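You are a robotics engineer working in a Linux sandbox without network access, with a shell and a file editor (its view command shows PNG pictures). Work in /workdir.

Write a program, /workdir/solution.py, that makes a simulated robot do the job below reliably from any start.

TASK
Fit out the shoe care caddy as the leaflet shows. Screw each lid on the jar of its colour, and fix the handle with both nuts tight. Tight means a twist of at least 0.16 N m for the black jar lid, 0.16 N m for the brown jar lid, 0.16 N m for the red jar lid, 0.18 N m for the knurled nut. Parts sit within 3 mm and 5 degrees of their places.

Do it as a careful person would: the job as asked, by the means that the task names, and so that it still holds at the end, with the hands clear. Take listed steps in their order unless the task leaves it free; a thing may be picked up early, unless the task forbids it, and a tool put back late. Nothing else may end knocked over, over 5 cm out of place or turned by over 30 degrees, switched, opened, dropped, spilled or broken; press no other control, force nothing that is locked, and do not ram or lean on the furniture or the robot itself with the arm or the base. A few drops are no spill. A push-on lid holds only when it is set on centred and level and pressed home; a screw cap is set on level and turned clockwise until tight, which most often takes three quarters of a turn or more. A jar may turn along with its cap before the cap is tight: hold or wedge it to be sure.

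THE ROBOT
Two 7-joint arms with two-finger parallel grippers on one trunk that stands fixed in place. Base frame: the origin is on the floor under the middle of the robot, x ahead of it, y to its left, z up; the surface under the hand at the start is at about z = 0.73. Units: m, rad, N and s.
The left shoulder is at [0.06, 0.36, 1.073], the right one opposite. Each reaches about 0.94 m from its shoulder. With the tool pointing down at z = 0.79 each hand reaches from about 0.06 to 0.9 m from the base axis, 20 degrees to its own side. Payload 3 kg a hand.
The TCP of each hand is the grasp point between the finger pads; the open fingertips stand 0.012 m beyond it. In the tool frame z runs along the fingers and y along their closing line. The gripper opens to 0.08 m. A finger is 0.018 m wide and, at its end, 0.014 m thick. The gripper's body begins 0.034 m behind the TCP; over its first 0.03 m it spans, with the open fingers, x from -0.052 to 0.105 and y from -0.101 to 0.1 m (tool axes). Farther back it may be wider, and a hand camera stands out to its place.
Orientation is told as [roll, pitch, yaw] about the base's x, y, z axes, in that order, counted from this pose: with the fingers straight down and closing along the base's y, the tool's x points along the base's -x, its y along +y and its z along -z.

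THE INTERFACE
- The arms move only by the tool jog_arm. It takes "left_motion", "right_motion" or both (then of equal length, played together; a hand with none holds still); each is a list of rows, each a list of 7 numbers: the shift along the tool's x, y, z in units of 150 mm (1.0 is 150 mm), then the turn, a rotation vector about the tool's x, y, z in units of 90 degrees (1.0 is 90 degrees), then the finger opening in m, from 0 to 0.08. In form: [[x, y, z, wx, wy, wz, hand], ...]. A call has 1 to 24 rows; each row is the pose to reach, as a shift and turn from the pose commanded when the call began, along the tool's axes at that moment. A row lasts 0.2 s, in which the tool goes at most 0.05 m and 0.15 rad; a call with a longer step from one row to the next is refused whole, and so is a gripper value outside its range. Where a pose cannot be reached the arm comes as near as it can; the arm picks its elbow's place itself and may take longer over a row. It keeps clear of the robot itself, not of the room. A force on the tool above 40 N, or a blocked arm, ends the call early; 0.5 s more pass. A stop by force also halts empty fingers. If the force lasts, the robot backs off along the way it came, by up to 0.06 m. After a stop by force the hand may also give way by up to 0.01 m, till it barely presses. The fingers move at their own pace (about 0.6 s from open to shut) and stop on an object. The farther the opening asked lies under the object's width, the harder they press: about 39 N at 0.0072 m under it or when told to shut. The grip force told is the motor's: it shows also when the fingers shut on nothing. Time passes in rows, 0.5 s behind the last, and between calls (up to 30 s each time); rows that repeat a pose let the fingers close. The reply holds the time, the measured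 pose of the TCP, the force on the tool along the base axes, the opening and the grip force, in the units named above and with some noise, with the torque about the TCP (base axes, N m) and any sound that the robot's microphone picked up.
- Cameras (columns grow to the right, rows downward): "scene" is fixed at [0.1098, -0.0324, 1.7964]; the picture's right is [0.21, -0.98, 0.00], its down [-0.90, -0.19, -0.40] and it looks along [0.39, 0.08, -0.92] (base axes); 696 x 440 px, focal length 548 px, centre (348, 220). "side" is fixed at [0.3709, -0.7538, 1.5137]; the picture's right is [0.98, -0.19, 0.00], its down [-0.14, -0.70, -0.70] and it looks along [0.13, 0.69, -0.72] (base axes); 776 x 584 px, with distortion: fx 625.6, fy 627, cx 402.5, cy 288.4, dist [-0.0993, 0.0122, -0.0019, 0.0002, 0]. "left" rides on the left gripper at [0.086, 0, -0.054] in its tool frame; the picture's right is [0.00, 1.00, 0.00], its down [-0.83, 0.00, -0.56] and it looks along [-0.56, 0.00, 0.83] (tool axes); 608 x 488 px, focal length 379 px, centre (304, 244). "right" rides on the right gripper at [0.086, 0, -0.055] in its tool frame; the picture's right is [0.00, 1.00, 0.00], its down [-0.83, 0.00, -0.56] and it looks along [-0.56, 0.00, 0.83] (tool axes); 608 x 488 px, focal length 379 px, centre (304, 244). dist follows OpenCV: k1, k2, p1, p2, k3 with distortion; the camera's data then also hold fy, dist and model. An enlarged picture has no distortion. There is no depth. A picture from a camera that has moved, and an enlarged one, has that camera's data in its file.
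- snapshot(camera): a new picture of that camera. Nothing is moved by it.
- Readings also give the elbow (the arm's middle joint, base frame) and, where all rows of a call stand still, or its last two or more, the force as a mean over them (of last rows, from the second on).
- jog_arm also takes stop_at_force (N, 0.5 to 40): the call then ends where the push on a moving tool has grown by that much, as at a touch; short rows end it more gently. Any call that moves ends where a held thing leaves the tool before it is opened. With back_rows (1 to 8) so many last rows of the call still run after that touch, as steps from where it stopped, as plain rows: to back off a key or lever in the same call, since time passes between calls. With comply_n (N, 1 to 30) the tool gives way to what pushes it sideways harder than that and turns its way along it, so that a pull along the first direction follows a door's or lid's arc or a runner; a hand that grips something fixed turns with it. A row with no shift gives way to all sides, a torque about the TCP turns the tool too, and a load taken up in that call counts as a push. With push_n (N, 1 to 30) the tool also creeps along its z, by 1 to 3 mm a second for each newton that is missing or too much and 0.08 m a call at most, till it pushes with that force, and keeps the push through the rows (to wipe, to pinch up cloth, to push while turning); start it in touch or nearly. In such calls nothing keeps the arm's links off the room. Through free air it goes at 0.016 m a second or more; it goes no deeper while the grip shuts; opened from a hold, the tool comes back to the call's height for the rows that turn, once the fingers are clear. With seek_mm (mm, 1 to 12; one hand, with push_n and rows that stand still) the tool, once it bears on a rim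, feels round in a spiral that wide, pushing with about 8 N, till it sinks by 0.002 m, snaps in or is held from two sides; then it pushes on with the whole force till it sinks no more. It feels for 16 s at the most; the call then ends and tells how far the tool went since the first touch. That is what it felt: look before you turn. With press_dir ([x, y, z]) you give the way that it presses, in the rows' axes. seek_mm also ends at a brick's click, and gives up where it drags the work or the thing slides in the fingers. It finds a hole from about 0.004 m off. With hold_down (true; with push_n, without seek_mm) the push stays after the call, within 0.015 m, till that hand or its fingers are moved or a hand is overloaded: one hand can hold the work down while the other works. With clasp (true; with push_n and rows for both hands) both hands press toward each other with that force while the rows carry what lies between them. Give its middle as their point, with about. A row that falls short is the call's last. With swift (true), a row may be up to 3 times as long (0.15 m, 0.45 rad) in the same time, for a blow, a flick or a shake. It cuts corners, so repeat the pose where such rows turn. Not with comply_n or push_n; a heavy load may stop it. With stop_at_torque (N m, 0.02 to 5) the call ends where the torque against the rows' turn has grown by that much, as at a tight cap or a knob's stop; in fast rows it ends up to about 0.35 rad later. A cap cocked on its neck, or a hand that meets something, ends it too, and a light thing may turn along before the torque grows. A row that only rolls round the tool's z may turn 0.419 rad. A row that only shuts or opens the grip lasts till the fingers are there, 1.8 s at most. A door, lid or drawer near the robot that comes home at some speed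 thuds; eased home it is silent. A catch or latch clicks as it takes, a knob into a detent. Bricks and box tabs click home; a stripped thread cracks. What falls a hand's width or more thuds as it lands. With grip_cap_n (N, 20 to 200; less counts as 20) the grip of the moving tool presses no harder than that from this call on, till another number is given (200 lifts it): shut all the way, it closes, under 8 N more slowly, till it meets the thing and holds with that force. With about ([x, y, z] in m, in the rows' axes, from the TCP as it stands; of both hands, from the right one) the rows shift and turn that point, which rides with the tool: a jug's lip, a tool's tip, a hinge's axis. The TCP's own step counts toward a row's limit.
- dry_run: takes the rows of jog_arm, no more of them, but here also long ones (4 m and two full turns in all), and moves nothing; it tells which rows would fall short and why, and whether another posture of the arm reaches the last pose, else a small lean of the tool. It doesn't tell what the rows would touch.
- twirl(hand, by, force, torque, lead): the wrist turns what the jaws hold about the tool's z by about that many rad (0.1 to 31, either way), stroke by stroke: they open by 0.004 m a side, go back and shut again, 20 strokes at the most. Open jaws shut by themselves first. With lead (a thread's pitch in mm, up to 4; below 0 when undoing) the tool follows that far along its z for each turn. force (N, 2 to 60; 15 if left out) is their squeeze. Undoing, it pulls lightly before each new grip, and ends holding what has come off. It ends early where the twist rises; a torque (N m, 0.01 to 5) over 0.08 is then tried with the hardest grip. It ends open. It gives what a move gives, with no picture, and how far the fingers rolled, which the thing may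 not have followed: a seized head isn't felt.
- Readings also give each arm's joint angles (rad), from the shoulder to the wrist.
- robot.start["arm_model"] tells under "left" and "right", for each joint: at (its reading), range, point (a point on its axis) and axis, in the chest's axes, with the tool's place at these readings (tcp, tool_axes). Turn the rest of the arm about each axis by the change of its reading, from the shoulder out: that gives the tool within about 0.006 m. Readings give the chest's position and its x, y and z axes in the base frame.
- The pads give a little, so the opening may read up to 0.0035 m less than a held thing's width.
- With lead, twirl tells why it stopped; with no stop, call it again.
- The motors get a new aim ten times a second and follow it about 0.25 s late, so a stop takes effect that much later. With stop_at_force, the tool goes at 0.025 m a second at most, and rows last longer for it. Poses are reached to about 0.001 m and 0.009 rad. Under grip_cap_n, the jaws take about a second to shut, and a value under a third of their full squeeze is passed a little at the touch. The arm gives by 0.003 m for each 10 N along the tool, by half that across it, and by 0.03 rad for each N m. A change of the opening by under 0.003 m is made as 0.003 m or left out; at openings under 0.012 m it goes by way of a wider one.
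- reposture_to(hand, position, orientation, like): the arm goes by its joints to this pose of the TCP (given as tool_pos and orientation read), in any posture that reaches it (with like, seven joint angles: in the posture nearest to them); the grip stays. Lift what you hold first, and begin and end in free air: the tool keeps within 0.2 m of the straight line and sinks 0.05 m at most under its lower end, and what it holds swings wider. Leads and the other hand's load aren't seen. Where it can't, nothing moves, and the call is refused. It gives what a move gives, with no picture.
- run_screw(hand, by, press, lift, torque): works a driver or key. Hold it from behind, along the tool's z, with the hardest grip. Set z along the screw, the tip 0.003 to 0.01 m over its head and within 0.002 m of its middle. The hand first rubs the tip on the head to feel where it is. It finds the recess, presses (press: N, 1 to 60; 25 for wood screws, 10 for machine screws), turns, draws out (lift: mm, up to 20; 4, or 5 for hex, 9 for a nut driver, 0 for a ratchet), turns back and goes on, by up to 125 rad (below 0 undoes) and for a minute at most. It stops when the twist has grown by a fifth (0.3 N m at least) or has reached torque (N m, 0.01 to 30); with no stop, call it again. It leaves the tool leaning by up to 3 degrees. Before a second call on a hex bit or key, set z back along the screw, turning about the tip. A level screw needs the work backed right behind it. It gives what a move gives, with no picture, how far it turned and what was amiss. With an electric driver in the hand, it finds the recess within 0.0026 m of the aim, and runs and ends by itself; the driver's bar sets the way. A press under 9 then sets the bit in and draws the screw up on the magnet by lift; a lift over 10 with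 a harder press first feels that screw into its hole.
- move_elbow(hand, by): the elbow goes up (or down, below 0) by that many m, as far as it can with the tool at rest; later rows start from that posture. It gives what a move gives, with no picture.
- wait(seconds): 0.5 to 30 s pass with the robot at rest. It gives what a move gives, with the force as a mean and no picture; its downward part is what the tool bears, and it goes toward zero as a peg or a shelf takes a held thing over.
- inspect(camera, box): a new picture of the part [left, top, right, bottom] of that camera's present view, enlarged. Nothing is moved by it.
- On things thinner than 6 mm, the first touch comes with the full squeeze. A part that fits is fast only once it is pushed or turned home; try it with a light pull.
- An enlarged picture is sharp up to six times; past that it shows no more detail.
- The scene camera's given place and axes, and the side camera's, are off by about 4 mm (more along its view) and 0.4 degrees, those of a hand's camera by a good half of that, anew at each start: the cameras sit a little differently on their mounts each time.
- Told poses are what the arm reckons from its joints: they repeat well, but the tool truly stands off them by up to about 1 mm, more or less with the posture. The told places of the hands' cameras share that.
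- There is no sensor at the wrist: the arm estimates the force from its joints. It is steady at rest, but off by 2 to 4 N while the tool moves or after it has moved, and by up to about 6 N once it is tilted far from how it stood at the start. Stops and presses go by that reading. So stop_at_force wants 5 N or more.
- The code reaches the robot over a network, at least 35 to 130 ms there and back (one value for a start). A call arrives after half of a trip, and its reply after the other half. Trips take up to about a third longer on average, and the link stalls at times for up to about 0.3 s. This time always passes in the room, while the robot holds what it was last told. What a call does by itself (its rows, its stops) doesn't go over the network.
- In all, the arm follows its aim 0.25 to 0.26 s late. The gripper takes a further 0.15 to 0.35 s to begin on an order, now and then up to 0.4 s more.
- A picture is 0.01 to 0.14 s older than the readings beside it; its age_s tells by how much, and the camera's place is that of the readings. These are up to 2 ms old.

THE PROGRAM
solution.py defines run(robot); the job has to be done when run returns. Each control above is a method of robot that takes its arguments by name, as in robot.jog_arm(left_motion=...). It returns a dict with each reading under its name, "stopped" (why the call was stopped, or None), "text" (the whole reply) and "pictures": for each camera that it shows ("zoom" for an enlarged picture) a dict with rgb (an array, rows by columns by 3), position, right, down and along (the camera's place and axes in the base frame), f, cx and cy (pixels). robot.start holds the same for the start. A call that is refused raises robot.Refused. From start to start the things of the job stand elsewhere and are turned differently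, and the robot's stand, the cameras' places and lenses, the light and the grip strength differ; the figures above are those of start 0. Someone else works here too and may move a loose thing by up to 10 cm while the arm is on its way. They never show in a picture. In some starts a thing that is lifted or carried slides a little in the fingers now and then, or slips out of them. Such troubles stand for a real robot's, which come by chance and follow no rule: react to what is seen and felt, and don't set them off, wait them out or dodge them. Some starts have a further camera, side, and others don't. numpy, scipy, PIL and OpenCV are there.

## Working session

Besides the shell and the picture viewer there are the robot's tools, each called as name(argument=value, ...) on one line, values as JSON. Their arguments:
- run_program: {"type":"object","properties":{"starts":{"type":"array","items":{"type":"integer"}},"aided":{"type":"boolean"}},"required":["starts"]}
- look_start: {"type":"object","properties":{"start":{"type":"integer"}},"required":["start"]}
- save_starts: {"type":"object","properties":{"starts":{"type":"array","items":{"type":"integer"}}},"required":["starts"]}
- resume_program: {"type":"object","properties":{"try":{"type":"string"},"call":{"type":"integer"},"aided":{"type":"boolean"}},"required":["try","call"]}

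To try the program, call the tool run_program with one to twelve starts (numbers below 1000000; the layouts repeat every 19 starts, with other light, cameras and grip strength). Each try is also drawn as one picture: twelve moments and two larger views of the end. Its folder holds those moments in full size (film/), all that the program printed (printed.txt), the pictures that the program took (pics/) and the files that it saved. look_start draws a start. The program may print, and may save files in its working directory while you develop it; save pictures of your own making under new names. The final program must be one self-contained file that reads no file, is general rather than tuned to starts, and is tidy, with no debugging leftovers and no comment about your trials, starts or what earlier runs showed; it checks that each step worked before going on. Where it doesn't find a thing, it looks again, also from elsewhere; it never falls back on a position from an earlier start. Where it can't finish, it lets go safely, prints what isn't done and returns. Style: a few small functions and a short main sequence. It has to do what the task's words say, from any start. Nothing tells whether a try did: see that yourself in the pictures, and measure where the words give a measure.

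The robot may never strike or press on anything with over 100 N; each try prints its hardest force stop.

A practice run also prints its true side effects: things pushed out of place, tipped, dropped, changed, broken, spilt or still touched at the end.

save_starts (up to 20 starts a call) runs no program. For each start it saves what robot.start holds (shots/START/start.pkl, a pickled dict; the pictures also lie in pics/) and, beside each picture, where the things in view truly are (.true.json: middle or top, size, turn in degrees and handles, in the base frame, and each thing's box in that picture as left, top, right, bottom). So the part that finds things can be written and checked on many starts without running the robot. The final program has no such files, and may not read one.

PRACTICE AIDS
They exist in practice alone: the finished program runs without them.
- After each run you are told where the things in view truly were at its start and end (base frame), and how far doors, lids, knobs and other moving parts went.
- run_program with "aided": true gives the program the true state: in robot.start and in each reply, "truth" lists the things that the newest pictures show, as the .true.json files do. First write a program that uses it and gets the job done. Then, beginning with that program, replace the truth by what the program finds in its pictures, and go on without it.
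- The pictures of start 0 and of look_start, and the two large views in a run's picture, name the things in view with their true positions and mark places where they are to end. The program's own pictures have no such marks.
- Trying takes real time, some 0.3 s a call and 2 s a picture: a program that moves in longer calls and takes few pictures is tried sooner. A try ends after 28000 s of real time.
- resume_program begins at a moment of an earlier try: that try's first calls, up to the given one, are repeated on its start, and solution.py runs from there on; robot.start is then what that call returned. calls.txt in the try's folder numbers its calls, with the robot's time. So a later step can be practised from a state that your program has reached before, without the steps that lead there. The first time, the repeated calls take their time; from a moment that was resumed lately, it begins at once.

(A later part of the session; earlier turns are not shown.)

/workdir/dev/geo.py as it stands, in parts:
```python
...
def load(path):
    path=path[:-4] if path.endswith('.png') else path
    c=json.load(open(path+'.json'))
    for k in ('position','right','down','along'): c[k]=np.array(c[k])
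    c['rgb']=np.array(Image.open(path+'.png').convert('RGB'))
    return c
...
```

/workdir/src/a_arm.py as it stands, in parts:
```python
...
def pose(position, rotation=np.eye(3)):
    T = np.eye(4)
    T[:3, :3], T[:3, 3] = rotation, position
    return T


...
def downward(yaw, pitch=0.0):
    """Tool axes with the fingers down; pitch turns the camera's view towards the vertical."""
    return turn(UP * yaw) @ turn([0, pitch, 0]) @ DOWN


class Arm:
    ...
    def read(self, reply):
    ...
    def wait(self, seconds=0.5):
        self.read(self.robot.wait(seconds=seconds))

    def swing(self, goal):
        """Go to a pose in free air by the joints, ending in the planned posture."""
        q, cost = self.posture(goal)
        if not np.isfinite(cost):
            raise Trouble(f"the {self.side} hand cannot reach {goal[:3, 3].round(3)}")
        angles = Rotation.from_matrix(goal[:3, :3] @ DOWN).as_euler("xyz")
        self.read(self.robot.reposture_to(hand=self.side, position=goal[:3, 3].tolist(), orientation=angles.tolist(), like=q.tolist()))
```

View /workdir/pics/a.png

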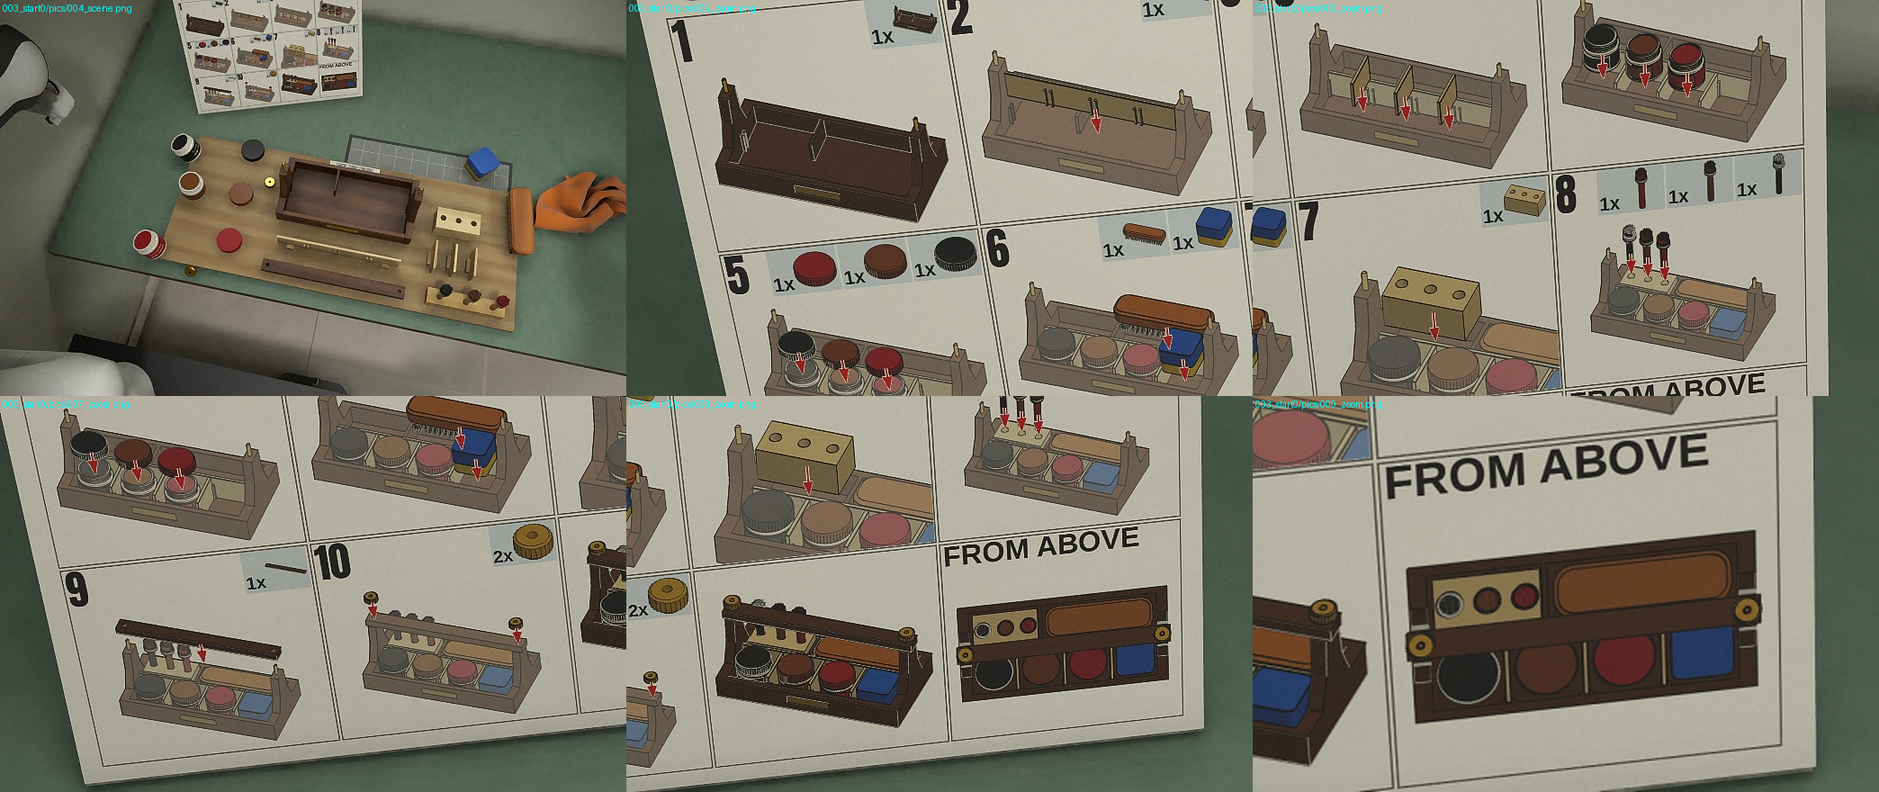

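View /workdir/pics/b.png

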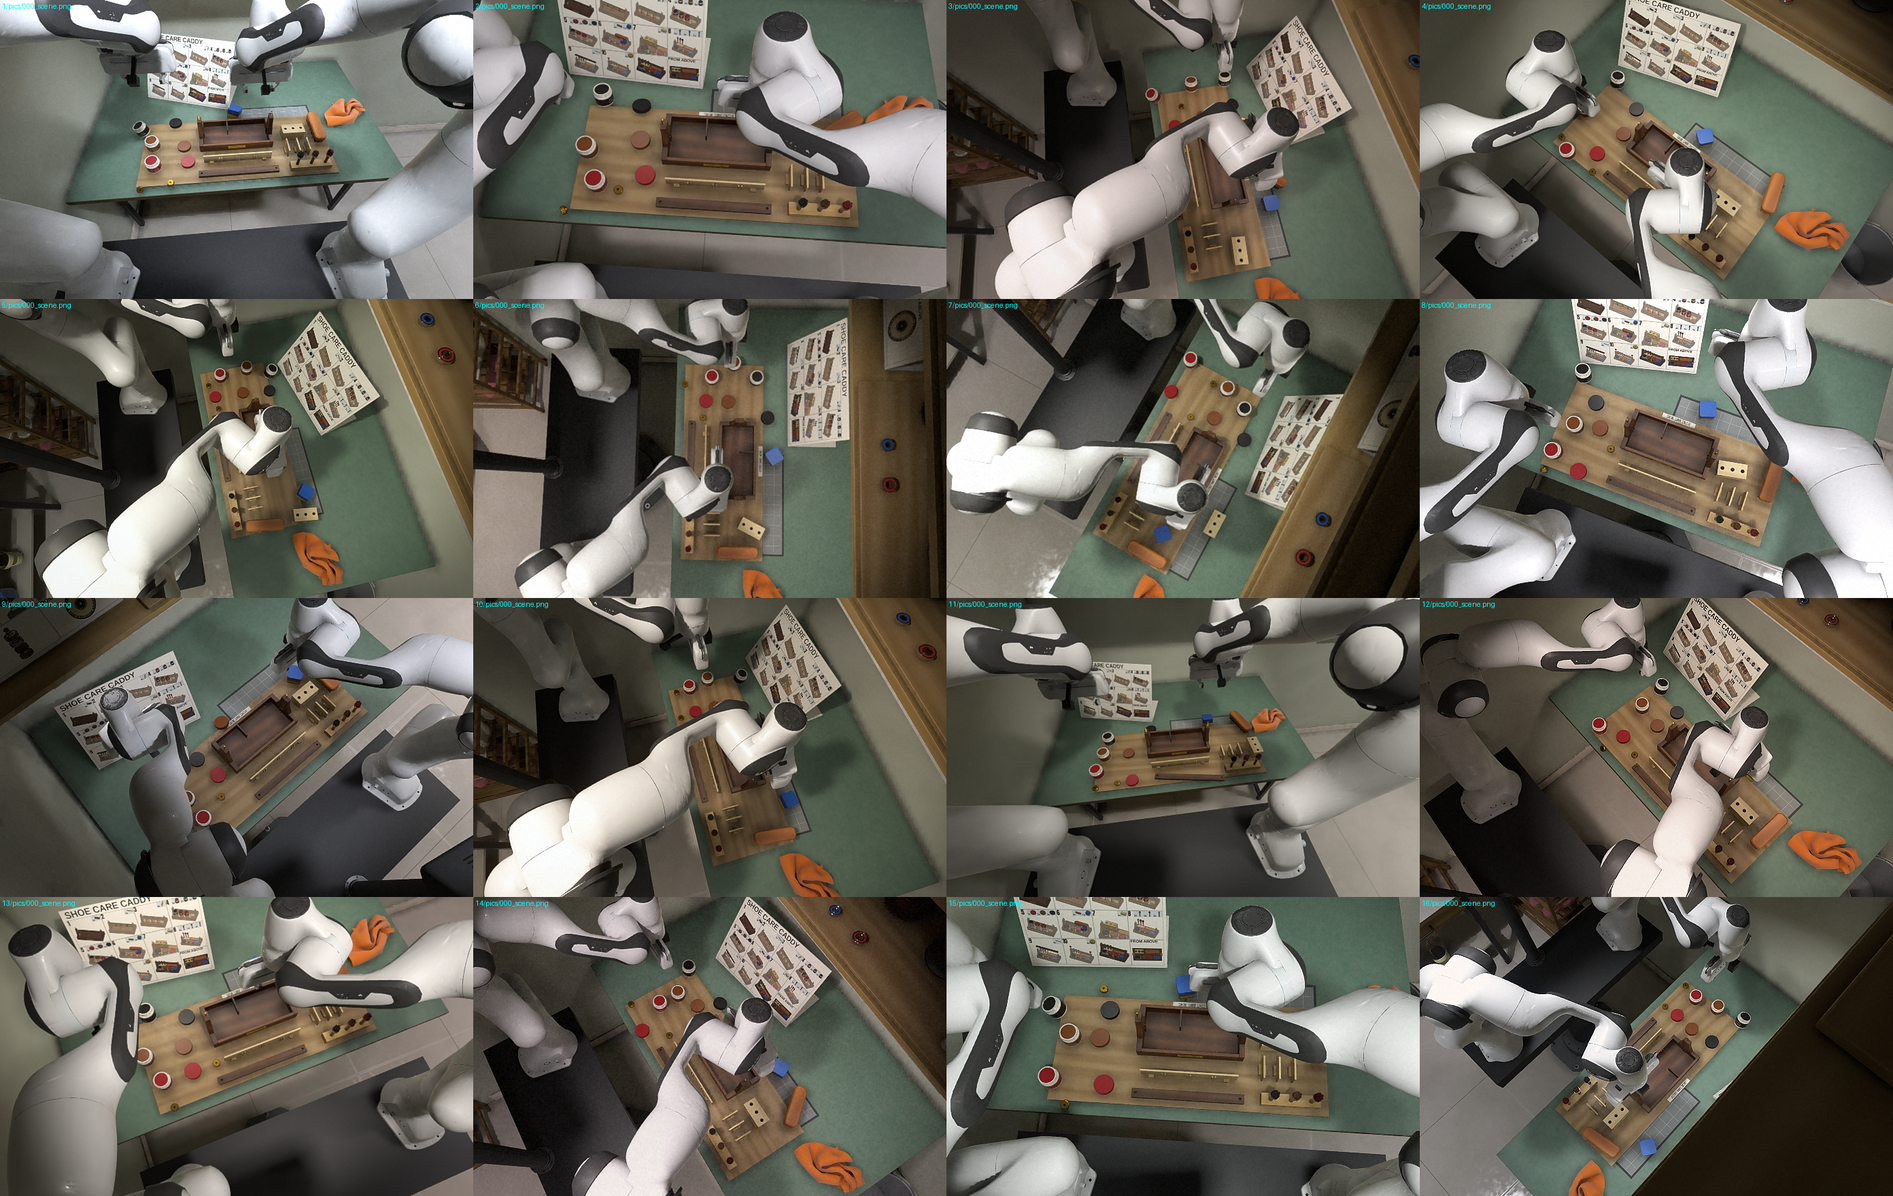

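```bash
cd /workdir && df -h . | tail -1 && cat > dev/tail_survey.py <<'EOF'
CAM=np.array([0.086,0,-0.0547])
def run(robot):
    import pickle
    log=[]
    L, R = Arm(robot,'left'), Arm(robot,'right')
    ld = [t for t in robot.start['truth'] if t['name']=='long divider']
    ld = ld[0]['centre'] if ld else None
    def snap(A,tag,box=None):
        r=robot.inspect(camera=A.side,box=box) if box else robot.snapshot(camera=A.side)
        A.read(r); c=dict(r['pictures']['zoom' if box else A.side]); c['rgb']=cv2.imencode('.png',c['rgb'])[1]
        log.append((A.side,tag,c,A.T.copy(),A.q.copy(),A.opening,r.get('truth'))); return c
    def eye(A,p,yaw=0,pitch=0.597):
        Rm=downward(yaw,pitch); A.swing(pose(np.array(p)-Rm@CAM,Rm)); A.wait(0.7)
    L.swing(pose([0.45,0.36,1.15],downward(0)))
    eye(R,[0.55,-0.02,1.25]); snap(R,'first')
    ld = [t for t in log[-1][-1] if t['name']=='long divider'][0]['centre']
    x,y = ld[0]+0.127,ld[1]
    for A,s in ((R,1),(L,-1)):
        for dx,dy,z,yaw,pitch in ((-.04,0,.97,0,0),(-.03,0,.97,1.2*s,0),(-.03,0,.97,-1.0*s,0),(0.03,0,.97,0,.6),(0.0,0,1.0,2.4*s,0.1)):
            A.swing(pose([x+dx,y+dy,z],downward(yaw,pitch))); A.wait(0.7); snap(A,'caddy')
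        if A is R:
            eye(A,[x-0.03,y+0.12,1.12],0,-0.1); snap(A,'leaflet',[204,170,404,330])
        eye(A,[x-0.02,y-s*0.05,1.2]); snap(A,'survey')
        eye(A,[x-0.08,y-s*0.28,1.2]); snap(A,'survey')
        eye(A,[x+0.08,y-s*0.25,1.2]); snap(A,'survey')
        A.swing(pose([0.45,-s*0.36,1.15],downward(0)))
    pickle.dump(log,open('survey.pkl','wb'))
    print([t['name'] for t in log[-1][-1]][-5:], len(log[-1][-1]), repr(L.reply['left_joint angles']), repr(L.reply['left_orientation']))
EOF
cat src/a_arm.py dev/tail_survey.py > solution.py
```

```text
/dev/vda        252G  1.8G   80G   3% /
```

run_program(starts=[0,1,2,3,4,5,6,7,8,9], aided=true)

```text
start 0: the program crashed; ended at 5 s after 4 calls; force stops 0; side effects: none; picture: runs/006_start0/film.png
truly, at the start (base frame, m): long divider middle [0.441, -0.009, 0.763], turned -90.0 degrees; short divider middle [0.473, -0.214, 0.763], turned -90.0 degrees; short divider middle [0.473, -0.256, 0.763], turned -90.0 degrees; short divider middle [0.473, -0.298, 0.763], turned -90.0 degrees; black cream jar middle [0.621, 0.393, 0.763], turned 10.0 degrees; black cream dauber middle [0.388, -0.234, 0.789], turned -90.0 degrees; brown cream jar middle [0.527, 0.347, 0.766], turned -124.0 degrees; brown cream dauber middle [0.388, -0.289, 0.789], turned -90.0 degrees; red cream jar middle [0.375, 0.398, 0.762], turned -29.0 degrees; red cream dauber middle [0.388, -0.344, 0.789], turned -90.0 degrees; dauber block middle [0.558, -0.254, 0.763], turned -90.0 degrees; shine sponge middle [0.724, -0.301, 0.754], turned 131.0 degrees; horsehair brush middle [0.591, -0.391, 0.763], turned -175.0 degrees; caddy handle middle [0.385, -0.009, 0.748], turned -90.0 degrees; black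 jar lid middle [0.655, 0.239, 0.748], turned -113.0 degrees; brown jar lid middle [0.538, 0.236, 0.748], turned -90.0 degrees
truly, at the end (base frame, m): long divider middle [0.441, -0.009, 0.763], turned -90.0 degrees; short divider middle [0.473, -0.214, 0.763], turned -90.0 degrees; short divider middle [0.473, -0.256, 0.763], turned -90.0 degrees; short divider middle [0.473, -0.298, 0.763], turned -90.0 degrees; black cream jar middle [0.621, 0.393, 0.763], turned 10.0 degrees; black cream dauber middle [0.388, -0.234, 0.789], turned -90.0 degrees; brown cream jar middle [0.527, 0.347, 0.766], turned -124.0 degrees; brown cream dauber middle [0.388, -0.289, 0.789], turned -90.0 degrees; red cream jar middle [0.375, 0.398, 0.762], turned -29.0 degrees; red cream dauber middle [0.388, -0.344, 0.789], turned -90.0 degrees; dauber block middle [0.558, -0.254, 0.763], turned -90.0 degrees; shine sponge middle [0.724, -0.301, 0.754], turned 131.0 degrees; horsehair brush middle [0.591, -0.391, 0.763], turned -175.0 degrees; caddy handle middle [0.385, -0.009, 0.748], turned -90.0 degrees; black jar lid middle [0.655, 0.239, 0.748], turned -113.0 degrees; brown jar lid middle [0.538, 0.236, 0.748], turned -90.0 degrees
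Traceback (most recent call last):
  File "solution.py", line 152, in run
    eye(R,[0.55,-0.02,1.25]); snap(R,'first')
                              ~~~~^^^^^^^^^^^
  File "solution.py", line 147, in snap
    A.read(r); c=dict(r['pictures']['zoom' if box else A.side]); c['rgb']=cv2.imencode('.png',c['rgb'])[1]
    ~~~~~~^^^
  File "solution.py", line 64, in read
    angles = Rotation.from_euler("xyz", reply[self.side + "_orientation"])
                                        ~~~~~^^^^^^^^^^^^^^^^^^^^^^^^^^^^
KeyError: 'right_orientation'

start 1: the program crashed; ended at 6 s after 4 calls; force stops 0; side effects: none; picture: runs/006_start1/film.png
truly, at the start (base frame, m): long divider middle [0.441, -0.059, 0.763], turned -90.0 degrees; short divider middle [0.473, -0.264, 0.763], turned -90.0 degrees; short divider middle [0.473, -0.306, 0.763], turned -90.0 degrees; short divider middle [0.473, -0.348, 0.763], turned -90.0 degrees; black cream jar middle [0.63, 0.348, 0.761], turned -96.0 degrees; black cream dauber middle [0.388, -0.284, 0.789], turned -90.0 degrees; brown cream jar middle [0.538, 0.286, 0.766], turned -90.0 degrees; brown cream dauber middle [0.388, -0.339, 0.789], turned -90.0 degrees; red cream jar middle [0.436, 0.271, 0.766], turned -80.0 degrees; red cream dauber middle [0.388, -0.394, 0.789], turned -90.0 degrees; dauber block middle [0.558, -0.304, 0.763], turned -90.0 degrees; shine sponge middle [0.701, -0.067, 0.76], turned 63.0 degrees; horsehair brush middle [0.573, -0.411, 0.763], turned 0.0 degrees; caddy handle middle [0.385, -0.059, 0.748], turned -90.0 degrees; black jar lid middle [0.667, 0.205, 0.748], turned -173.0 degrees; brown jar lid middle [0.528, 0.159, 0.748], turned -105.0 degrees
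truly, at the end (base frame, m): long divider middle [0.441, -0.059, 0.763], turned -90.0 degrees; short divider middle [0.473, -0.264, 0.763], turned -90.0 degrees; short divider middle [0.473, -0.306, 0.763], turned -90.0 degrees; short divider middle [0.473, -0.348, 0.763], turned -90.0 degrees; black cream jar middle [0.63, 0.348, 0.761], turned -96.0 degrees; black cream dauber middle [0.388, -0.284, 0.789], turned -90.0 degrees; brown cream jar middle [0.538, 0.286, 0.766], turned -90.0 degrees; brown cream dauber middle [0.388, -0.339, 0.789], turned -90.0 degrees; red cream jar middle [0.436, 0.271, 0.766], turned -80.0 degrees; red cream dauber middle [0.388, -0.394, 0.789], turned -90.0 degrees; dauber block middle [0.558, -0.304, 0.763], turned -90.0 degrees; shine sponge middle [0.701, -0.067, 0.76], turned 63.0 degrees; horsehair brush middle [0.573, -0.411, 0.763], turned 0.0 degrees; caddy handle middle [0.385, -0.059, 0.748], turned -90.0 degrees; black jar lid middle [0.667, 0.205, 0.748], turned -173.0 degrees; brown jar lid middle [0.528, 0.159, 0.748], turned -105.0 degrees
Traceback (most recent call last):
  File "solution.py", line 152, in run
    eye(R,[0.55,-0.02,1.25]); snap(R,'first')
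                              ~~~~^^^^^^^^^^^
  File "solution.py", line 147, in snap
    A.read(r); c=dict(r['pictures']['zoom' if box else A.side]); c['rgb']=cv2.imencode('.png',c['rgb'])[1]
    ~~~~~~^^^
  File "solution.py", line 64, in read
    angles = Rotation.from_euler("xyz", reply[self.side + "_orientation"])
                                        ~~~~~^^^^^^^^^^^^^^^^^^^^^^^^^^^^
KeyError: 'right_orientation'

start 2: the program crashed; ended at 7 s after 4 calls; force stops 0; side effects: none; picture: runs/006_start2/film.png
truly, at the start (base frame, m): long divider middle [0.391, 0.041, 0.763], turned -90.0 degrees; short divider middle [0.423, -0.164, 0.763], turned -90.0 degrees; short divider middle [0.423, -0.206, 0.763], turned -90.0 degrees; short divider middle [0.423, -0.248, 0.763], turned -90.0 degrees; black cream jar middle [0.649, 0.39, 0.76], turned -2.0 degrees; black cream dauber middle [0.338, -0.184, 0.789], turned -90.0 degrees; brown cream jar middle [0.476, 0.407, 0.766], turned -166.0 degrees; brown cream dauber middle [0.338, -0.239, 0.789], turned -90.0 degrees; red cream jar middle [0.379, 0.365, 0.766], turned -4.0 degrees; red cream dauber middle [0.338, -0.294, 0.789], turned -90.0 degrees; dauber block middle [0.592, -0.16, 0.763], turned -170.0 degrees; shine sponge middle [0.677, -0.058, 0.754], turned 63.0 degrees; horsehair brush middle [0.573, -0.299, 0.763], turned 127.0 degrees; caddy handle middle [0.335, 0.041, 0.748], turned -90.0 degrees; black jar lid middle [0.626, 0.274, 0.747], turned -95.0 degrees; brown jar lid middle [0.515, 0.263, 0.748], turned -172.0 degrees
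truly, at the end (base frame, m): long divider middle [0.391, 0.041, 0.763], turned -90.0 degrees; short divider middle [0.423, -0.164, 0.763], turned -90.0 degrees; short divider middle [0.423, -0.206, 0.763], turned -90.0 degrees; short divider middle [0.423, -0.248, 0.763], turned -90.0 degrees; black cream jar middle [0.649, 0.39, 0.76], turned -2.0 degrees; black cream dauber middle [0.338, -0.184, 0.789], turned -90.0 degrees; brown cream jar middle [0.476, 0.407, 0.766], turned -166.0 degrees; brown cream dauber middle [0.338, -0.239, 0.789], turned -90.0 degrees; red cream jar middle [0.379, 0.365, 0.766], turned -4.0 degrees; red cream dauber middle [0.338, -0.294, 0.789], turned -90.0 degrees; dauber block middle [0.592, -0.16, 0.763], turned -170.0 degrees; shine sponge middle [0.677, -0.058, 0.754], turned 63.0 degrees; horsehair brush middle [0.573, -0.299, 0.763], turned 127.0 degrees; caddy handle middle [0.335, 0.041, 0.748], turned -90.0 degrees; black jar lid middle [0.626, 0.274, 0.747], turned -95.0 degrees; brown jar lid middle [0.515, 0.263, 0.748], turned -172.0 degrees
Traceback (most recent call last):
  File "solution.py", line 152, in run
    eye(R,[0.55,-0.02,1.25]); snap(R,'first')
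                              ~~~~^^^^^^^^^^^
  File "solution.py", line 147, in snap
    A.read(r); c=dict(r['pictures']['zoom' if box else A.side]); c['rgb']=cv2.imencode('.png',c['rgb'])[1]
    ~~~~~~^^^
  File "solution.py", line 64, in read
    angles = Rotation.from_euler("xyz", reply[self.side + "_orientation"])
                                        ~~~~~^^^^^^^^^^^^^^^^^^^^^^^^^^^^
KeyError: 'right_orientation'

start 3: the program crashed; ended at 6 s after 4 calls; force stops 0; side effects: none; picture: runs/006_start3/film.png
truly, at the start (base frame, m): long divider middle [0.391, -0.109, 0.763], turned -90.0 degrees; short divider middle [0.423, -0.314, 0.763], turned -90.0 degrees; short divider middle [0.423, -0.356, 0.763], turned -90.0 degrees; short divider middle [0.423, -0.398, 0.763], turned -90.0 degrees; black cream jar middle [0.619, 0.297, 0.762], turned -5.0 degrees; black cream dauber middle [0.338, -0.334, 0.789], turned -90.0 degrees; brown cream jar middle [0.466, 0.296, 0.762], turned -117.0 degrees; brown cream dauber middle [0.338, -0.389, 0.789], turned -90.0 degrees; red cream jar middle [0.29, 0.268, 0.762], turned -12.0 degrees; red cream dauber middle [0.338, -0.444, 0.789], turned -90.0 degrees; dauber block middle [0.513, -0.423, 0.763], turned 85.0 degrees; shine sponge middle [0.674, -0.277, 0.754], turned 90.0 degrees; horsehair brush middle [0.689, -0.166, 0.757], turned -42.0 degrees; caddy handle middle [0.314, -0.122, 0.748], turned -88.0 degrees; black jar lid middle [0.631, 0.173, 0.746], turned 179.0 degrees; brown jar lid middle [0.488, 0.136, 0.748], turned -90.0 degrees
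truly, at the end (base frame, m): long divider middle [0.391, -0.109, 0.763], turned -90.0 degrees; short divider middle [0.423, -0.314, 0.763], turned -90.0 degrees; short divider middle [0.423, -0.356, 0.763], turned -90.0 degrees; short divider middle [0.423, -0.398, 0.763], turned -90.0 degrees; black cream jar middle [0.619, 0.297, 0.762], turned -5.0 degrees; black cream dauber middle [0.338, -0.334, 0.789], turned -90.0 degrees; brown cream jar middle [0.466, 0.296, 0.762], turned -117.0 degrees; brown cream dauber middle [0.338, -0.389, 0.789], turned -90.0 degrees; red cream jar middle [0.29, 0.268, 0.762], turned -12.0 degrees; red cream dauber middle [0.338, -0.444, 0.789], turned -90.0 degrees; dauber block middle [0.513, -0.423, 0.763], turned 85.0 degrees; shine sponge middle [0.674, -0.277, 0.754], turned 90.0 degrees; horsehair brush middle [0.689, -0.166, 0.757], turned -42.0 degrees; caddy handle middle [0.314, -0.122, 0.748], turned -88.0 degrees; black jar lid middle [0.631, 0.173, 0.746], turned 179.0 degrees; brown jar lid middle [0.488, 0.136, 0.748], turned -90.0 degrees
Traceback (most recent call last):
  File "solution.py", line 152, in run
    eye(R,[0.55,-0.02,1.25]); snap(R,'first')
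                              ~~~~^^^^^^^^^^^
  File "solution.py", line 147, in snap
    A.read(r); c=dict(r['pictures']['zoom' if box else A.side]); c['rgb']=cv2.imencode('.png',c['rgb'])[1]
    ~~~~~~^^^
  File "solution.py", line 64, in read
    angles = Rotation.from_euler("xyz", reply[self.side + "_orientation"])
                                        ~~~~~^^^^^^^^^^^^^^^^^^^^^^^^^^^^
KeyError: 'right_orientation'

start 4: the program crashed; ended at 6 s after 4 calls; force stops 0; side effects: none; picture: runs/006_start4/film.png
truly, at the start (base frame, m): long divider middle [0.441, 0.091, 0.763], turned -90.0 degrees; short divider middle [0.473, -0.114, 0.763], turned -90.0 degrees; short divider middle [0.473, -0.156, 0.763], turned -90.0 degrees; short divider middle [0.473, -0.198, 0.763], turned -90.0 degrees; black cream jar middle [0.698, 0.459, 0.76], turned 4.0 degrees; black cream dauber middle [0.388, -0.134, 0.789], turned -90.0 degrees; brown cream jar middle [0.525, 0.469, 0.766], turned -107.0 degrees; brown cream dauber middle [0.388, -0.189, 0.789], turned -90.0 degrees; red cream jar middle [0.358, 0.403, 0.766], turned -88.0 degrees; red cream dauber middle [0.388, -0.244, 0.789], turned -90.0 degrees; dauber block middle [0.558, -0.154, 0.763], turned -90.0 degrees; shine sponge middle [0.715, 0.049, 0.754], turned 52.0 degrees; horsehair brush middle [0.692, -0.261, 0.761], turned 15.0 degrees; caddy handle middle [0.385, 0.091, 0.748], turned -90.0 degrees; black jar lid middle [0.651, 0.324, 0.748], turned -172.0 degrees; brown jar lid middle [0.542, 0.294, 0.748], turned -13.0 degrees
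truly, at the end (base frame, m): long divider middle [0.441, 0.091, 0.763], turned -90.0 degrees; short divider middle [0.473, -0.114, 0.763], turned -90.0 degrees; short divider middle [0.473, -0.156, 0.763], turned -90.0 degrees; short divider middle [0.473, -0.198, 0.763], turned -90.0 degrees; black cream jar middle [0.698, 0.459, 0.76], turned 4.0 degrees; black cream dauber middle [0.388, -0.134, 0.789], turned -90.0 degrees; brown cream jar middle [0.525, 0.469, 0.766], turned -107.0 degrees; brown cream dauber middle [0.388, -0.189, 0.789], turned -90.0 degrees; red cream jar middle [0.358, 0.403, 0.766], turned -88.0 degrees; red cream dauber middle [0.388, -0.244, 0.789], turned -90.0 degrees; dauber block middle [0.558, -0.154, 0.763], turned -90.0 degrees; shine sponge middle [0.715, 0.049, 0.754], turned 52.0 degrees; horsehair brush middle [0.692, -0.261, 0.761], turned 15.0 degrees; caddy handle middle [0.385, 0.091, 0.748], turned -90.0 degrees; black jar lid middle [0.651, 0.324, 0.748], turned -172.0 degrees; brown jar lid middle [0.542, 0.294, 0.748], turned -13.0 degrees
Traceback (most recent call last):
  File "solution.py", line 152, in run
    eye(R,[0.55,-0.02,1.25]); snap(R,'first')
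                              ~~~~^^^^^^^^^^^
  File "solution.py", line 147, in snap
    A.read(r); c=dict(r['pictures']['zoom' if box else A.side]); c['rgb']=cv2.imencode('.png',c['rgb'])[1]
    ~~~~~~^^^
  File "solution.py", line 64, in read
    angles = Rotation.from_euler("xyz", reply[self.side + "_orientation"])
                                        ~~~~~^^^^^^^^^^^^^^^^^^^^^^^^^^^^
KeyError: 'right_orientation'

start 5: the program crashed; ended at 6 s after 4 calls; force stops 0; side effects: none; picture: runs/006_start5/film.png
truly, at the start (base frame, m): long divider middle [0.391, 0.041, 0.763], turned -90.0 degrees; short divider middle [0.423, -0.164, 0.763], turned -90.0 degrees; short divider middle [0.423, -0.206, 0.763], turned -90.0 degrees; short divider middle [0.423, -0.248, 0.763], turned -90.0 degrees; black cream jar middle [0.64, 0.364, 0.761], turned 17.0 degrees; black cream dauber middle [0.338, -0.184, 0.789], turned -90.0 degrees; brown cream jar middle [0.53, 0.4, 0.766], turned -108.0 degrees; brown cream dauber middle [0.338, -0.239, 0.789], turned -90.0 degrees; red cream jar middle [0.398, 0.386, 0.766], turned -90.0 degrees; red cream dauber middle [0.338, -0.294, 0.789], turned -90.0 degrees; dauber block middle [0.616, -0.314, 0.763], turned 173.0 degrees; shine sponge middle [0.64, -0.228, 0.762], turned 136.0 degrees; horsehair brush middle [0.445, -0.321, 0.763], turned 172.0 degrees; caddy handle middle [0.335, 0.041, 0.748], turned -90.0 degrees; black jar lid middle [0.614, 0.27, 0.748], turned -169.0 degrees; brown jar lid middle [0.488, 0.286, 0.748], turned -90.0 degrees
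truly, at the end (base frame, m): long divider middle [0.391, 0.041, 0.763], turned -90.0 degrees; short divider middle [0.423, -0.164, 0.763], turned -90.0 degrees; short divider middle [0.423, -0.206, 0.763], turned -90.0 degrees; short divider middle [0.423, -0.248, 0.763], turned -90.0 degrees; black cream jar middle [0.64, 0.364, 0.761], turned 17.0 degrees; black cream dauber middle [0.338, -0.184, 0.789], turned -90.0 degrees; brown cream jar middle [0.53, 0.4, 0.766], turned -108.0 degrees; brown cream dauber middle [0.338, -0.239, 0.789], turned -90.0 degrees; red cream jar middle [0.398, 0.386, 0.766], turned -90.0 degrees; red cream dauber middle [0.338, -0.294, 0.789], turned -90.0 degrees; dauber block middle [0.616, -0.314, 0.763], turned 173.0 degrees; shine sponge middle [0.64, -0.228, 0.762], turned 136.0 degrees; horsehair brush middle [0.445, -0.321, 0.763], turned 172.0 degrees; caddy handle middle [0.335, 0.041, 0.748], turned -90.0 degrees; black jar lid middle [0.614, 0.27, 0.748], turned -169.0 degrees; brown jar lid middle [0.488, 0.286, 0.748], turned -90.0 degrees
Traceback (most recent call last):
  File "solution.py", line 152, in run
    eye(R,[0.55,-0.02,1.25]); snap(R,'first')
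                              ~~~~^^^^^^^^^^^
  File "solution.py", line 147, in snap
    A.read(r); c=dict(r['pictures']['zoom' if box else A.side]); c['rgb']=cv2.imencode('.png',c['rgb'])[1]
    ~~~~~~^^^
  File "solution.py", line 64, in read
    angles = Rotation.from_euler("xyz", reply[self.side + "_orientation"])
                                        ~~~~~^^^^^^^^^^^^^^^^^^^^^^^^^^^^
KeyError: 'right_orientation'

start 6: the program crashed; ended at 6 s after 4 calls; force stops 0; side effects: none; picture: runs/006_start6/film.png
truly, at the start (base frame, m): long divider middle [0.441, 0.041, 0.763], turned -90.0 degrees; short divider middle [0.473, -0.164, 0.763], turned -90.0 degrees; short divider middle [0.473, -0.206, 0.763], turned -90.0 degrees; short divider middle [0.473, -0.248, 0.763], turned -90.0 degrees; black cream jar middle [0.64, 0.371, 0.766], turned 178.0 degrees; black cream dauber middle [0.388, -0.184, 0.789], turned -90.0 degrees; brown cream jar middle [0.549, 0.429, 0.766], turned 11.0 degrees; brown cream dauber middle [0.388, -0.239, 0.789], turned -90.0 degrees; red cream jar middle [0.462, 0.371, 0.766], turned 77.0 degrees; red cream dauber middle [0.388, -0.294, 0.789], turned -90.0 degrees; dauber block middle [0.624, -0.219, 0.763], turned 153.0 degrees; shine sponge middle [0.712, 0.059, 0.754], turned -148.0 degrees; horsehair brush middle [0.573, -0.311, 0.763], turned 0.0 degrees; caddy handle middle [0.385, 0.041, 0.748], turned -90.0 degrees; black jar lid middle [0.689, 0.216, 0.744], turned -103.0 degrees; brown jar lid middle [0.53, 0.278, 0.748], turned -122.0 degrees
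truly, at the end (base frame, m): long divider middle [0.441, 0.041, 0.763], turned -90.0 degrees; short divider middle [0.473, -0.164, 0.763], turned -90.0 degrees; short divider middle [0.473, -0.206, 0.763], turned -90.0 degrees; short divider middle [0.473, -0.248, 0.763], turned -90.0 degrees; black cream jar middle [0.64, 0.371, 0.766], turned 178.0 degrees; black cream dauber middle [0.388, -0.184, 0.789], turned -90.0 degrees; brown cream jar middle [0.549, 0.429, 0.766], turned 11.0 degrees; brown cream dauber middle [0.388, -0.239, 0.789], turned -90.0 degrees; red cream jar middle [0.462, 0.371, 0.766], turned 77.0 degrees; red cream dauber middle [0.388, -0.294, 0.789], turned -90.0 degrees; dauber block middle [0.624, -0.219, 0.763], turned 153.0 degrees; shine sponge middle [0.712, 0.059, 0.754], turned -148.0 degrees; horsehair brush middle [0.573, -0.311, 0.763], turned 0.0 degrees; caddy handle middle [0.385, 0.041, 0.748], turned -90.0 degrees; black jar lid middle [0.689, 0.216, 0.744], turned -103.0 degrees; brown jar lid middle [0.53, 0.278, 0.748], turned -122.0 degrees
Traceback (most recent call last):
  File "solution.py", line 152, in run
    eye(R,[0.55,-0.02,1.25]); snap(R,'first')
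                              ~~~~^^^^^^^^^^^
  File "solution.py", line 147, in snap
    A.read(r); c=dict(r['pictures']['zoom' if box else A.side]); c['rgb']=cv2.imencode('.png',c['rgb'])[1]
    ~~~~~~^^^
  File "solution.py", line 64, in read
    angles = Rotation.from_euler("xyz", reply[self.side + "_orientation"])
                                        ~~~~~^^^^^^^^^^^^^^^^^^^^^^^^^^^^
KeyError: 'right_orientation'

start 7: the program crashed; ended at 5 s after 4 calls; force stops 1, the hardest at 40 N; side effects: none; picture: runs/006_start7/film.png
truly, at the start (base frame, m): long divider middle [0.341, -0.109, 0.763], turned -90.0 degrees; short divider middle [0.373, -0.314, 0.763], turned -90.0 degrees; short divider middle [0.373, -0.356, 0.763], turned -90.0 degrees; short divider middle [0.373, -0.398, 0.763], turned -90.0 degrees; black cream jar middle [0.532, 0.195, 0.766], turned -90.0 degrees; black cream dauber middle [0.288, -0.334, 0.789], turned -90.0 degrees; brown cream jar middle [0.438, 0.236, 0.766], turned -90.0 degrees; brown cream dauber middle [0.288, -0.389, 0.789], turned -90.0 degrees; red cream jar middle [0.257, 0.268, 0.766], turned 175.0 degrees; red cream dauber middle [0.288, -0.444, 0.789], turned -90.0 degrees; dauber block middle [0.639, -0.243, 0.752], turned 90.0 degrees; shine sponge middle [0.489, -0.367, 0.765], turned -39.0 degrees; horsehair brush middle [0.473, -0.461, 0.763], turned 0.0 degrees; caddy handle middle [0.285, -0.109, 0.748], turned -90.0 degrees; black jar lid middle [0.592, 0.095, 0.743], turned 112.0 degrees; brown jar lid middle [0.448, 0.113, 0.748], turned 75.0 degrees
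truly, at the end (base frame, m): long divider middle [0.341, -0.109, 0.763], turned -90.0 degrees; short divider middle [0.373, -0.314, 0.763], turned -90.0 degrees; short divider middle [0.373, -0.356, 0.763], turned -90.0 degrees; short divider middle [0.373, -0.398, 0.763], turned -90.0 degrees; black cream jar middle [0.532, 0.195, 0.766], turned -90.0 degrees; black cream dauber middle [0.288, -0.334, 0.789], turned -90.0 degrees; brown cream jar middle [0.438, 0.236, 0.766], turned -90.0 degrees; brown cream dauber middle [0.288, -0.389, 0.789], turned -90.0 degrees; red cream jar middle [0.257, 0.268, 0.766], turned 175.0 degrees; red cream dauber middle [0.288, -0.444, 0.789], turned -90.0 degrees; dauber block middle [0.639, -0.243, 0.752], turned 90.0 degrees; shine sponge middle [0.489, -0.367, 0.765], turned -39.0 degrees; horsehair brush middle [0.473, -0.461, 0.763], turned 0.0 degrees; caddy handle middle [0.285, -0.109, 0.748], turned -90.0 degrees; black jar lid middle [0.592, 0.095, 0.743], turned 112.0 degrees; brown jar lid middle [0.448, 0.113, 0.748], turned 75.0 degrees
Traceback (most recent call last):
  File "solution.py", line 152, in run
    eye(R,[0.55,-0.02,1.25]); snap(R,'first')
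                              ~~~~^^^^^^^^^^^
  File "solution.py", line 147, in snap
    A.read(r); c=dict(r['pictures']['zoom' if box else A.side]); c['rgb']=cv2.imencode('.png',c['rgb'])[1]
    ~~~~~~^^^
  File "solution.py", line 64, in read
    angles = Rotation.from_euler("xyz", reply[self.side + "_orientation"])
                                        ~~~~~^^^^^^^^^^^^^^^^^^^^^^^^^^^^
KeyError: 'right_orientation'

start 8: the program crashed; ended at 5 s after 4 calls; force stops 0; side effects: none; picture: runs/006_start8/film.png
truly, at the start (base frame, m): long divider middle [0.341, 0.091, 0.763], turned -90.0 degrees; short divider middle [0.373, -0.114, 0.763], turned -90.0 degrees; short divider middle [0.373, -0.156, 0.763], turned -90.0 degrees; short divider middle [0.373, -0.198, 0.763], turned -90.0 degrees; black cream jar middle [0.6, 0.465, 0.76], turned 3.0 degrees; black cream dauber middle [0.288, -0.134, 0.789], turned -90.0 degrees; brown cream jar middle [0.416, 0.415, 0.766], turned 167.0 degrees; brown cream dauber middle [0.288, -0.189, 0.789], turned -90.0 degrees; red cream jar middle [0.308, 0.447, 0.766], turned -173.0 degrees; red cream dauber middle [0.288, -0.244, 0.789], turned -90.0 degrees; dauber block middle [0.455, -0.13, 0.763], turned 101.0 degrees; shine sponge middle [0.625, 0.011, 0.754], turned -161.0 degrees; horsehair brush middle [0.473, -0.261, 0.763], turned 0.0 degrees; caddy handle middle [0.285, 0.091, 0.748], turned -90.0 degrees; black jar lid middle [0.518, 0.384, 0.748], turned 73.0 degrees; brown jar lid middle [0.438, 0.336, 0.748], turned -90.0 degrees
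truly, at the end (base frame, m): long divider middle [0.341, 0.091, 0.763], turned -90.0 degrees; short divider middle [0.373, -0.114, 0.763], turned -90.0 degrees; short divider middle [0.373, -0.156, 0.763], turned -90.0 degrees; short divider middle [0.373, -0.198, 0.763], turned -90.0 degrees; black cream jar middle [0.6, 0.465, 0.76], turned 3.0 degrees; black cream dauber middle [0.288, -0.134, 0.789], turned -90.0 degrees; brown cream jar middle [0.416, 0.415, 0.766], turned 167.0 degrees; brown cream dauber middle [0.288, -0.189, 0.789], turned -90.0 degrees; red cream jar middle [0.308, 0.447, 0.766], turned -173.0 degrees; red cream dauber middle [0.288, -0.244, 0.789], turned -90.0 degrees; dauber block middle [0.455, -0.13, 0.763], turned 101.0 degrees; shine sponge middle [0.625, 0.011, 0.754], turned -161.0 degrees; horsehair brush middle [0.473, -0.261, 0.763], turned 0.0 degrees; caddy handle middle [0.285, 0.091, 0.748], turned -90.0 degrees; black jar lid middle [0.518, 0.384, 0.748], turned 73.0 degrees; brown jar lid middle [0.438, 0.336, 0.748], turned -90.0 degrees
Traceback (most recent call last):
  File "solution.py", line 152, in run
    eye(R,[0.55,-0.02,1.25]); snap(R,'first')
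                              ~~~~^^^^^^^^^^^
  File "solution.py", line 147, in snap
    A.read(r); c=dict(r['pictures']['zoom' if box else A.side]); c['rgb']=cv2.imencode('.png',c['rgb'])[1]
    ~~~~~~^^^
  File "solution.py", line 64, in read
    angles = Rotation.from_euler("xyz", reply[self.side + "_orientation"])
                                        ~~~~~^^^^^^^^^^^^^^^^^^^^^^^^^^^^
KeyError: 'right_orientation'

start 9: the program crashed; ended at 6 s after 4 calls; force stops 0; side effects: none; picture: runs/006_start9/film.png
truly, at the start (base frame, m): long divider middle [0.341, -0.109, 0.763], turned -90.0 degrees; short divider middle [0.373, -0.314, 0.763], turned -90.0 degrees; short divider middle [0.373, -0.356, 0.763], turned -90.0 degrees; short divider middle [0.373, -0.398, 0.763], turned -90.0 degrees; black cream jar middle [0.558, 0.26, 0.766], turned 57.0 degrees; black cream dauber middle [0.288, -0.334, 0.789], turned -90.0 degrees; brown cream jar middle [0.438, 0.236, 0.766], turned -90.0 degrees; brown cream dauber middle [0.288, -0.389, 0.789], turned -90.0 degrees; red cream jar middle [0.348, 0.236, 0.766], turned -90.0 degrees; red cream dauber middle [0.288, -0.444, 0.789], turned -90.0 degrees; dauber block middle [0.458, -0.354, 0.763], turned -90.0 degrees; shine sponge middle [0.543, -0.384, 0.765], turned -143.0 degrees; horsehair brush middle [0.473, -0.461, 0.763], turned 0.0 degrees; caddy handle middle [0.285, -0.109, 0.748], turned -90.0 degrees; black jar lid middle [0.533, 0.116, 0.748], turned -109.0 degrees; brown jar lid middle [0.586, -0.046, 0.744], turned 78.0 degrees
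truly, at the end (base frame, m): long divider middle [0.341, -0.109, 0.763], turned -90.0 degrees; short divider middle [0.373, -0.314, 0.763], turned -90.0 degrees; short divider middle [0.373, -0.356, 0.763], turned -90.0 degrees; short divider middle [0.373, -0.398, 0.763], turned -90.0 degrees; black cream jar middle [0.558, 0.26, 0.766], turned 57.0 degrees; black cream dauber middle [0.288, -0.334, 0.789], turned -90.0 degrees; brown cream jar middle [0.438, 0.236, 0.766], turned -90.0 degrees; brown cream dauber middle [0.288, -0.389, 0.789], turned -90.0 degrees; red cream jar middle [0.348, 0.236, 0.766], turned -90.0 degrees; red cream dauber middle [0.288, -0.444, 0.789], turned -90.0 degrees; dauber block middle [0.458, -0.354, 0.763], turned -90.0 degrees; shine sponge middle [0.543, -0.384, 0.765], turned -143.0 degrees; horsehair brush middle [0.473, -0.461, 0.763], turned 0.0 degrees; caddy handle middle [0.285, -0.109, 0.748], turned -90.0 degrees; black jar lid middle [0.533, 0.116, 0.748], turned -109.0 degrees; brown jar lid middle [0.586, -0.046, 0.744], turned 78.0 degrees
Traceback (most recent call last):
  File "solution.py", line 152, in run
    eye(R,[0.55,-0.02,1.25]); snap(R,'first')
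                              ~~~~^^^^^^^^^^^
  File "solution.py", line 147, in snap
    A.read(r); c=dict(r['pictures']['zoom' if box else A.side]); c['rgb']=cv2.imencode('.png',c['rgb'])[1]
    ~~~~~~^^^
  File "solution.py", line 64, in read
    angles = Rotation.from_euler("xyz", reply[self.side + "_orientation"])
                                        ~~~~~^^^^^^^^^^^^^^^^^^^^^^^^^^^^
KeyError: 'right_orientation'
```

```bash
cd /workdir && cat runs/006_start7/calls.txt; python3 - <<'EOF'
import pickle
for s in range(19):
    d=pickle.load(open(f'shots/{s}/start.pkl','rb'))
    print(s,d['left_tool_pos'],d['left_orientation'],d['right_tool_pos'],d['right_orientation'],d['right_joint angles'][:3],d['chest position'])
EOF
```

```text
1 1.5 s reposture_to
2 3.8 s reposture_to
3 5.0 s wait
4 5.1 s snapshot
0 [0.5454, 0.357, 1.0805] [0.0, 0.0, 0.0] [0.674, -0.1327, 1.0059] [0.0, 0.0, 0.0] [0.29, 0.38, 0.075] [-0.0, 0.0002, 1.0733]
1 [0.534, 0.2187, 1.0722] [0.0, 0.0, 0.0] [0.5505, -0.14, 1.0069] [0.0, 0.0, 0.002] [0.339, 0.044, 0.082] [0.0001, 0.0001, 1.0731]
2 [0.4627, 0.4346, 1.0688] [0.0, 0.0, 0.0] [0.4821, -0.0594, 1.0356] [0.0, -0.002, -0.002] [0.475, -0.049, 0.143] [0.0004, 0.0001, 1.0728]
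3 [0.5441, 0.2401, 1.0237] [0.0, 0.0, 0.002] [0.5539, -0.1618, 1.0518] [0.0, 0.002, 0.0] [0.25, -0.024, 0.131] [0.0002, 0.0, 1.073]
4 [0.4312, 0.3556, 1.0997] [0.0, 0.0, 0.0] [0.4066, -0.0542, 1.066] [-0.002, 0.002, 0.002] [0.548, -0.25, 0.166] [0.0, -0.0002, 1.0729]
5 [0.4235, 0.3513, 1.0544] [0.0, 0.0, 0.002] [0.4799, -0.0707, 1.0077] [0.0, 0.0, 0.0] [0.525, -0.037, 0.077] [0.0001, -0.0001, 1.0728]
6 [0.5199, 0.426, 0.9988] [0.0, 0.002, 0.002] [0.4833, -0.0387, 0.9983] [0.0, 0.002, 0.002] [0.565, 0.038, 0.084] [0.0, 0.0002, 1.073]
7 [0.5335, 0.2587, 1.0642] [0.0, 0.0, 0.0] [0.502, -0.1988, 1.0318] [0.002, 0.0, -0.002] [0.253, -0.185, 0.094] [-0.0, 0.0001, 1.0731]
8 [0.363, 0.4541, 1.0196] [0.002, 0.0, -0.002] [0.6687, -0.0269, 1.0446] [0.0, 0.0, 0.0] [0.429, 0.478, 0.091] [-0.0, -0.0, 1.073]
9 [0.6236, 0.2353, 1.0041] [0.0, 0.0, 0.0] [0.4757, -0.268, 1.0989] [0.0, 0.002, 0.0] [0.099, -0.394, 0.108] [0.0001, -0.0001, 1.073]
10 [0.5219, 0.2097, 1.1034] [0.0, -0.001, 0.0] [0.6311, -0.1839, 1.0553] [0.0, 0.0, 0.0] [0.22, 0.162, 0.082] [0.0, -0.0001, 1.073]
11 [0.4812, 0.2693, 1.073] [0.0, 0.0, 0.0] [0.5633, -0.2148, 1.0524] [0.0, 0.002, 0.002] [0.197, -0.051, 0.084] [-0.0001, -0.0, 1.0729]
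12 [0.6449, 0.2665, 1.082] [0.0, 0.0, 0.0] [0.6666, -0.1871, 1.0302] [0.0, 0.0, 0.0] [0.208, 0.284, 0.077] [0.0001, -0.0001, 1.073]
13 [0.534, 0.3706, 1.0844] [-0.002, 0.0, 0.0] [0.4816, -0.062, 1.028] [0.0, 0.0, 0.0] [0.482, -0.045, 0.133] [-0.0001, -0.0001, 1.073]
14 [0.5226, 0.3534, 1.0208] [-0.002, 0.0, 0.002] [0.5753, -0.1101, 1.0733] [0.0, 0.0, 0.002] [0.372, 0.073, 0.082] [0.0001, -0.0, 1.0729]
15 [0.376, 0.4309, 1.1018] [0.0, 0.0, 0.0] [0.4825, -0.0498, 0.9965] [-0.002, 0.002, 0.0] [0.55, 0.021, 0.084] [0.0, 0.0, 1.0729]
16 [0.5567, 0.3582, 1.0525] [0.0, 0.0, 0.0] [0.6186, -0.1459, 1.013] [-0.002, -0.002, 0.002] [0.305, 0.206, 0.065] [-0.0001, 0.0001, 1.0728]
17 [0.4777, 0.3574, 1.0682] [0.0, 0.0, 0.002] [0.6398, -0.1635, 1.0485] [0.0, 0.0, 0.0] [0.248, 0.211, 0.084] [0.0002, -0.0001, 1.0729]
18 [0.5001, 0.2933, 1.0425] [0.0, 0.0, 0.002] [0.6077, -0.2707, 1.0841] [0.0, 0.0, 0.002] [0.089, 0.01, 0.073] [-0.0001, -0.0001, 1.0728]
```

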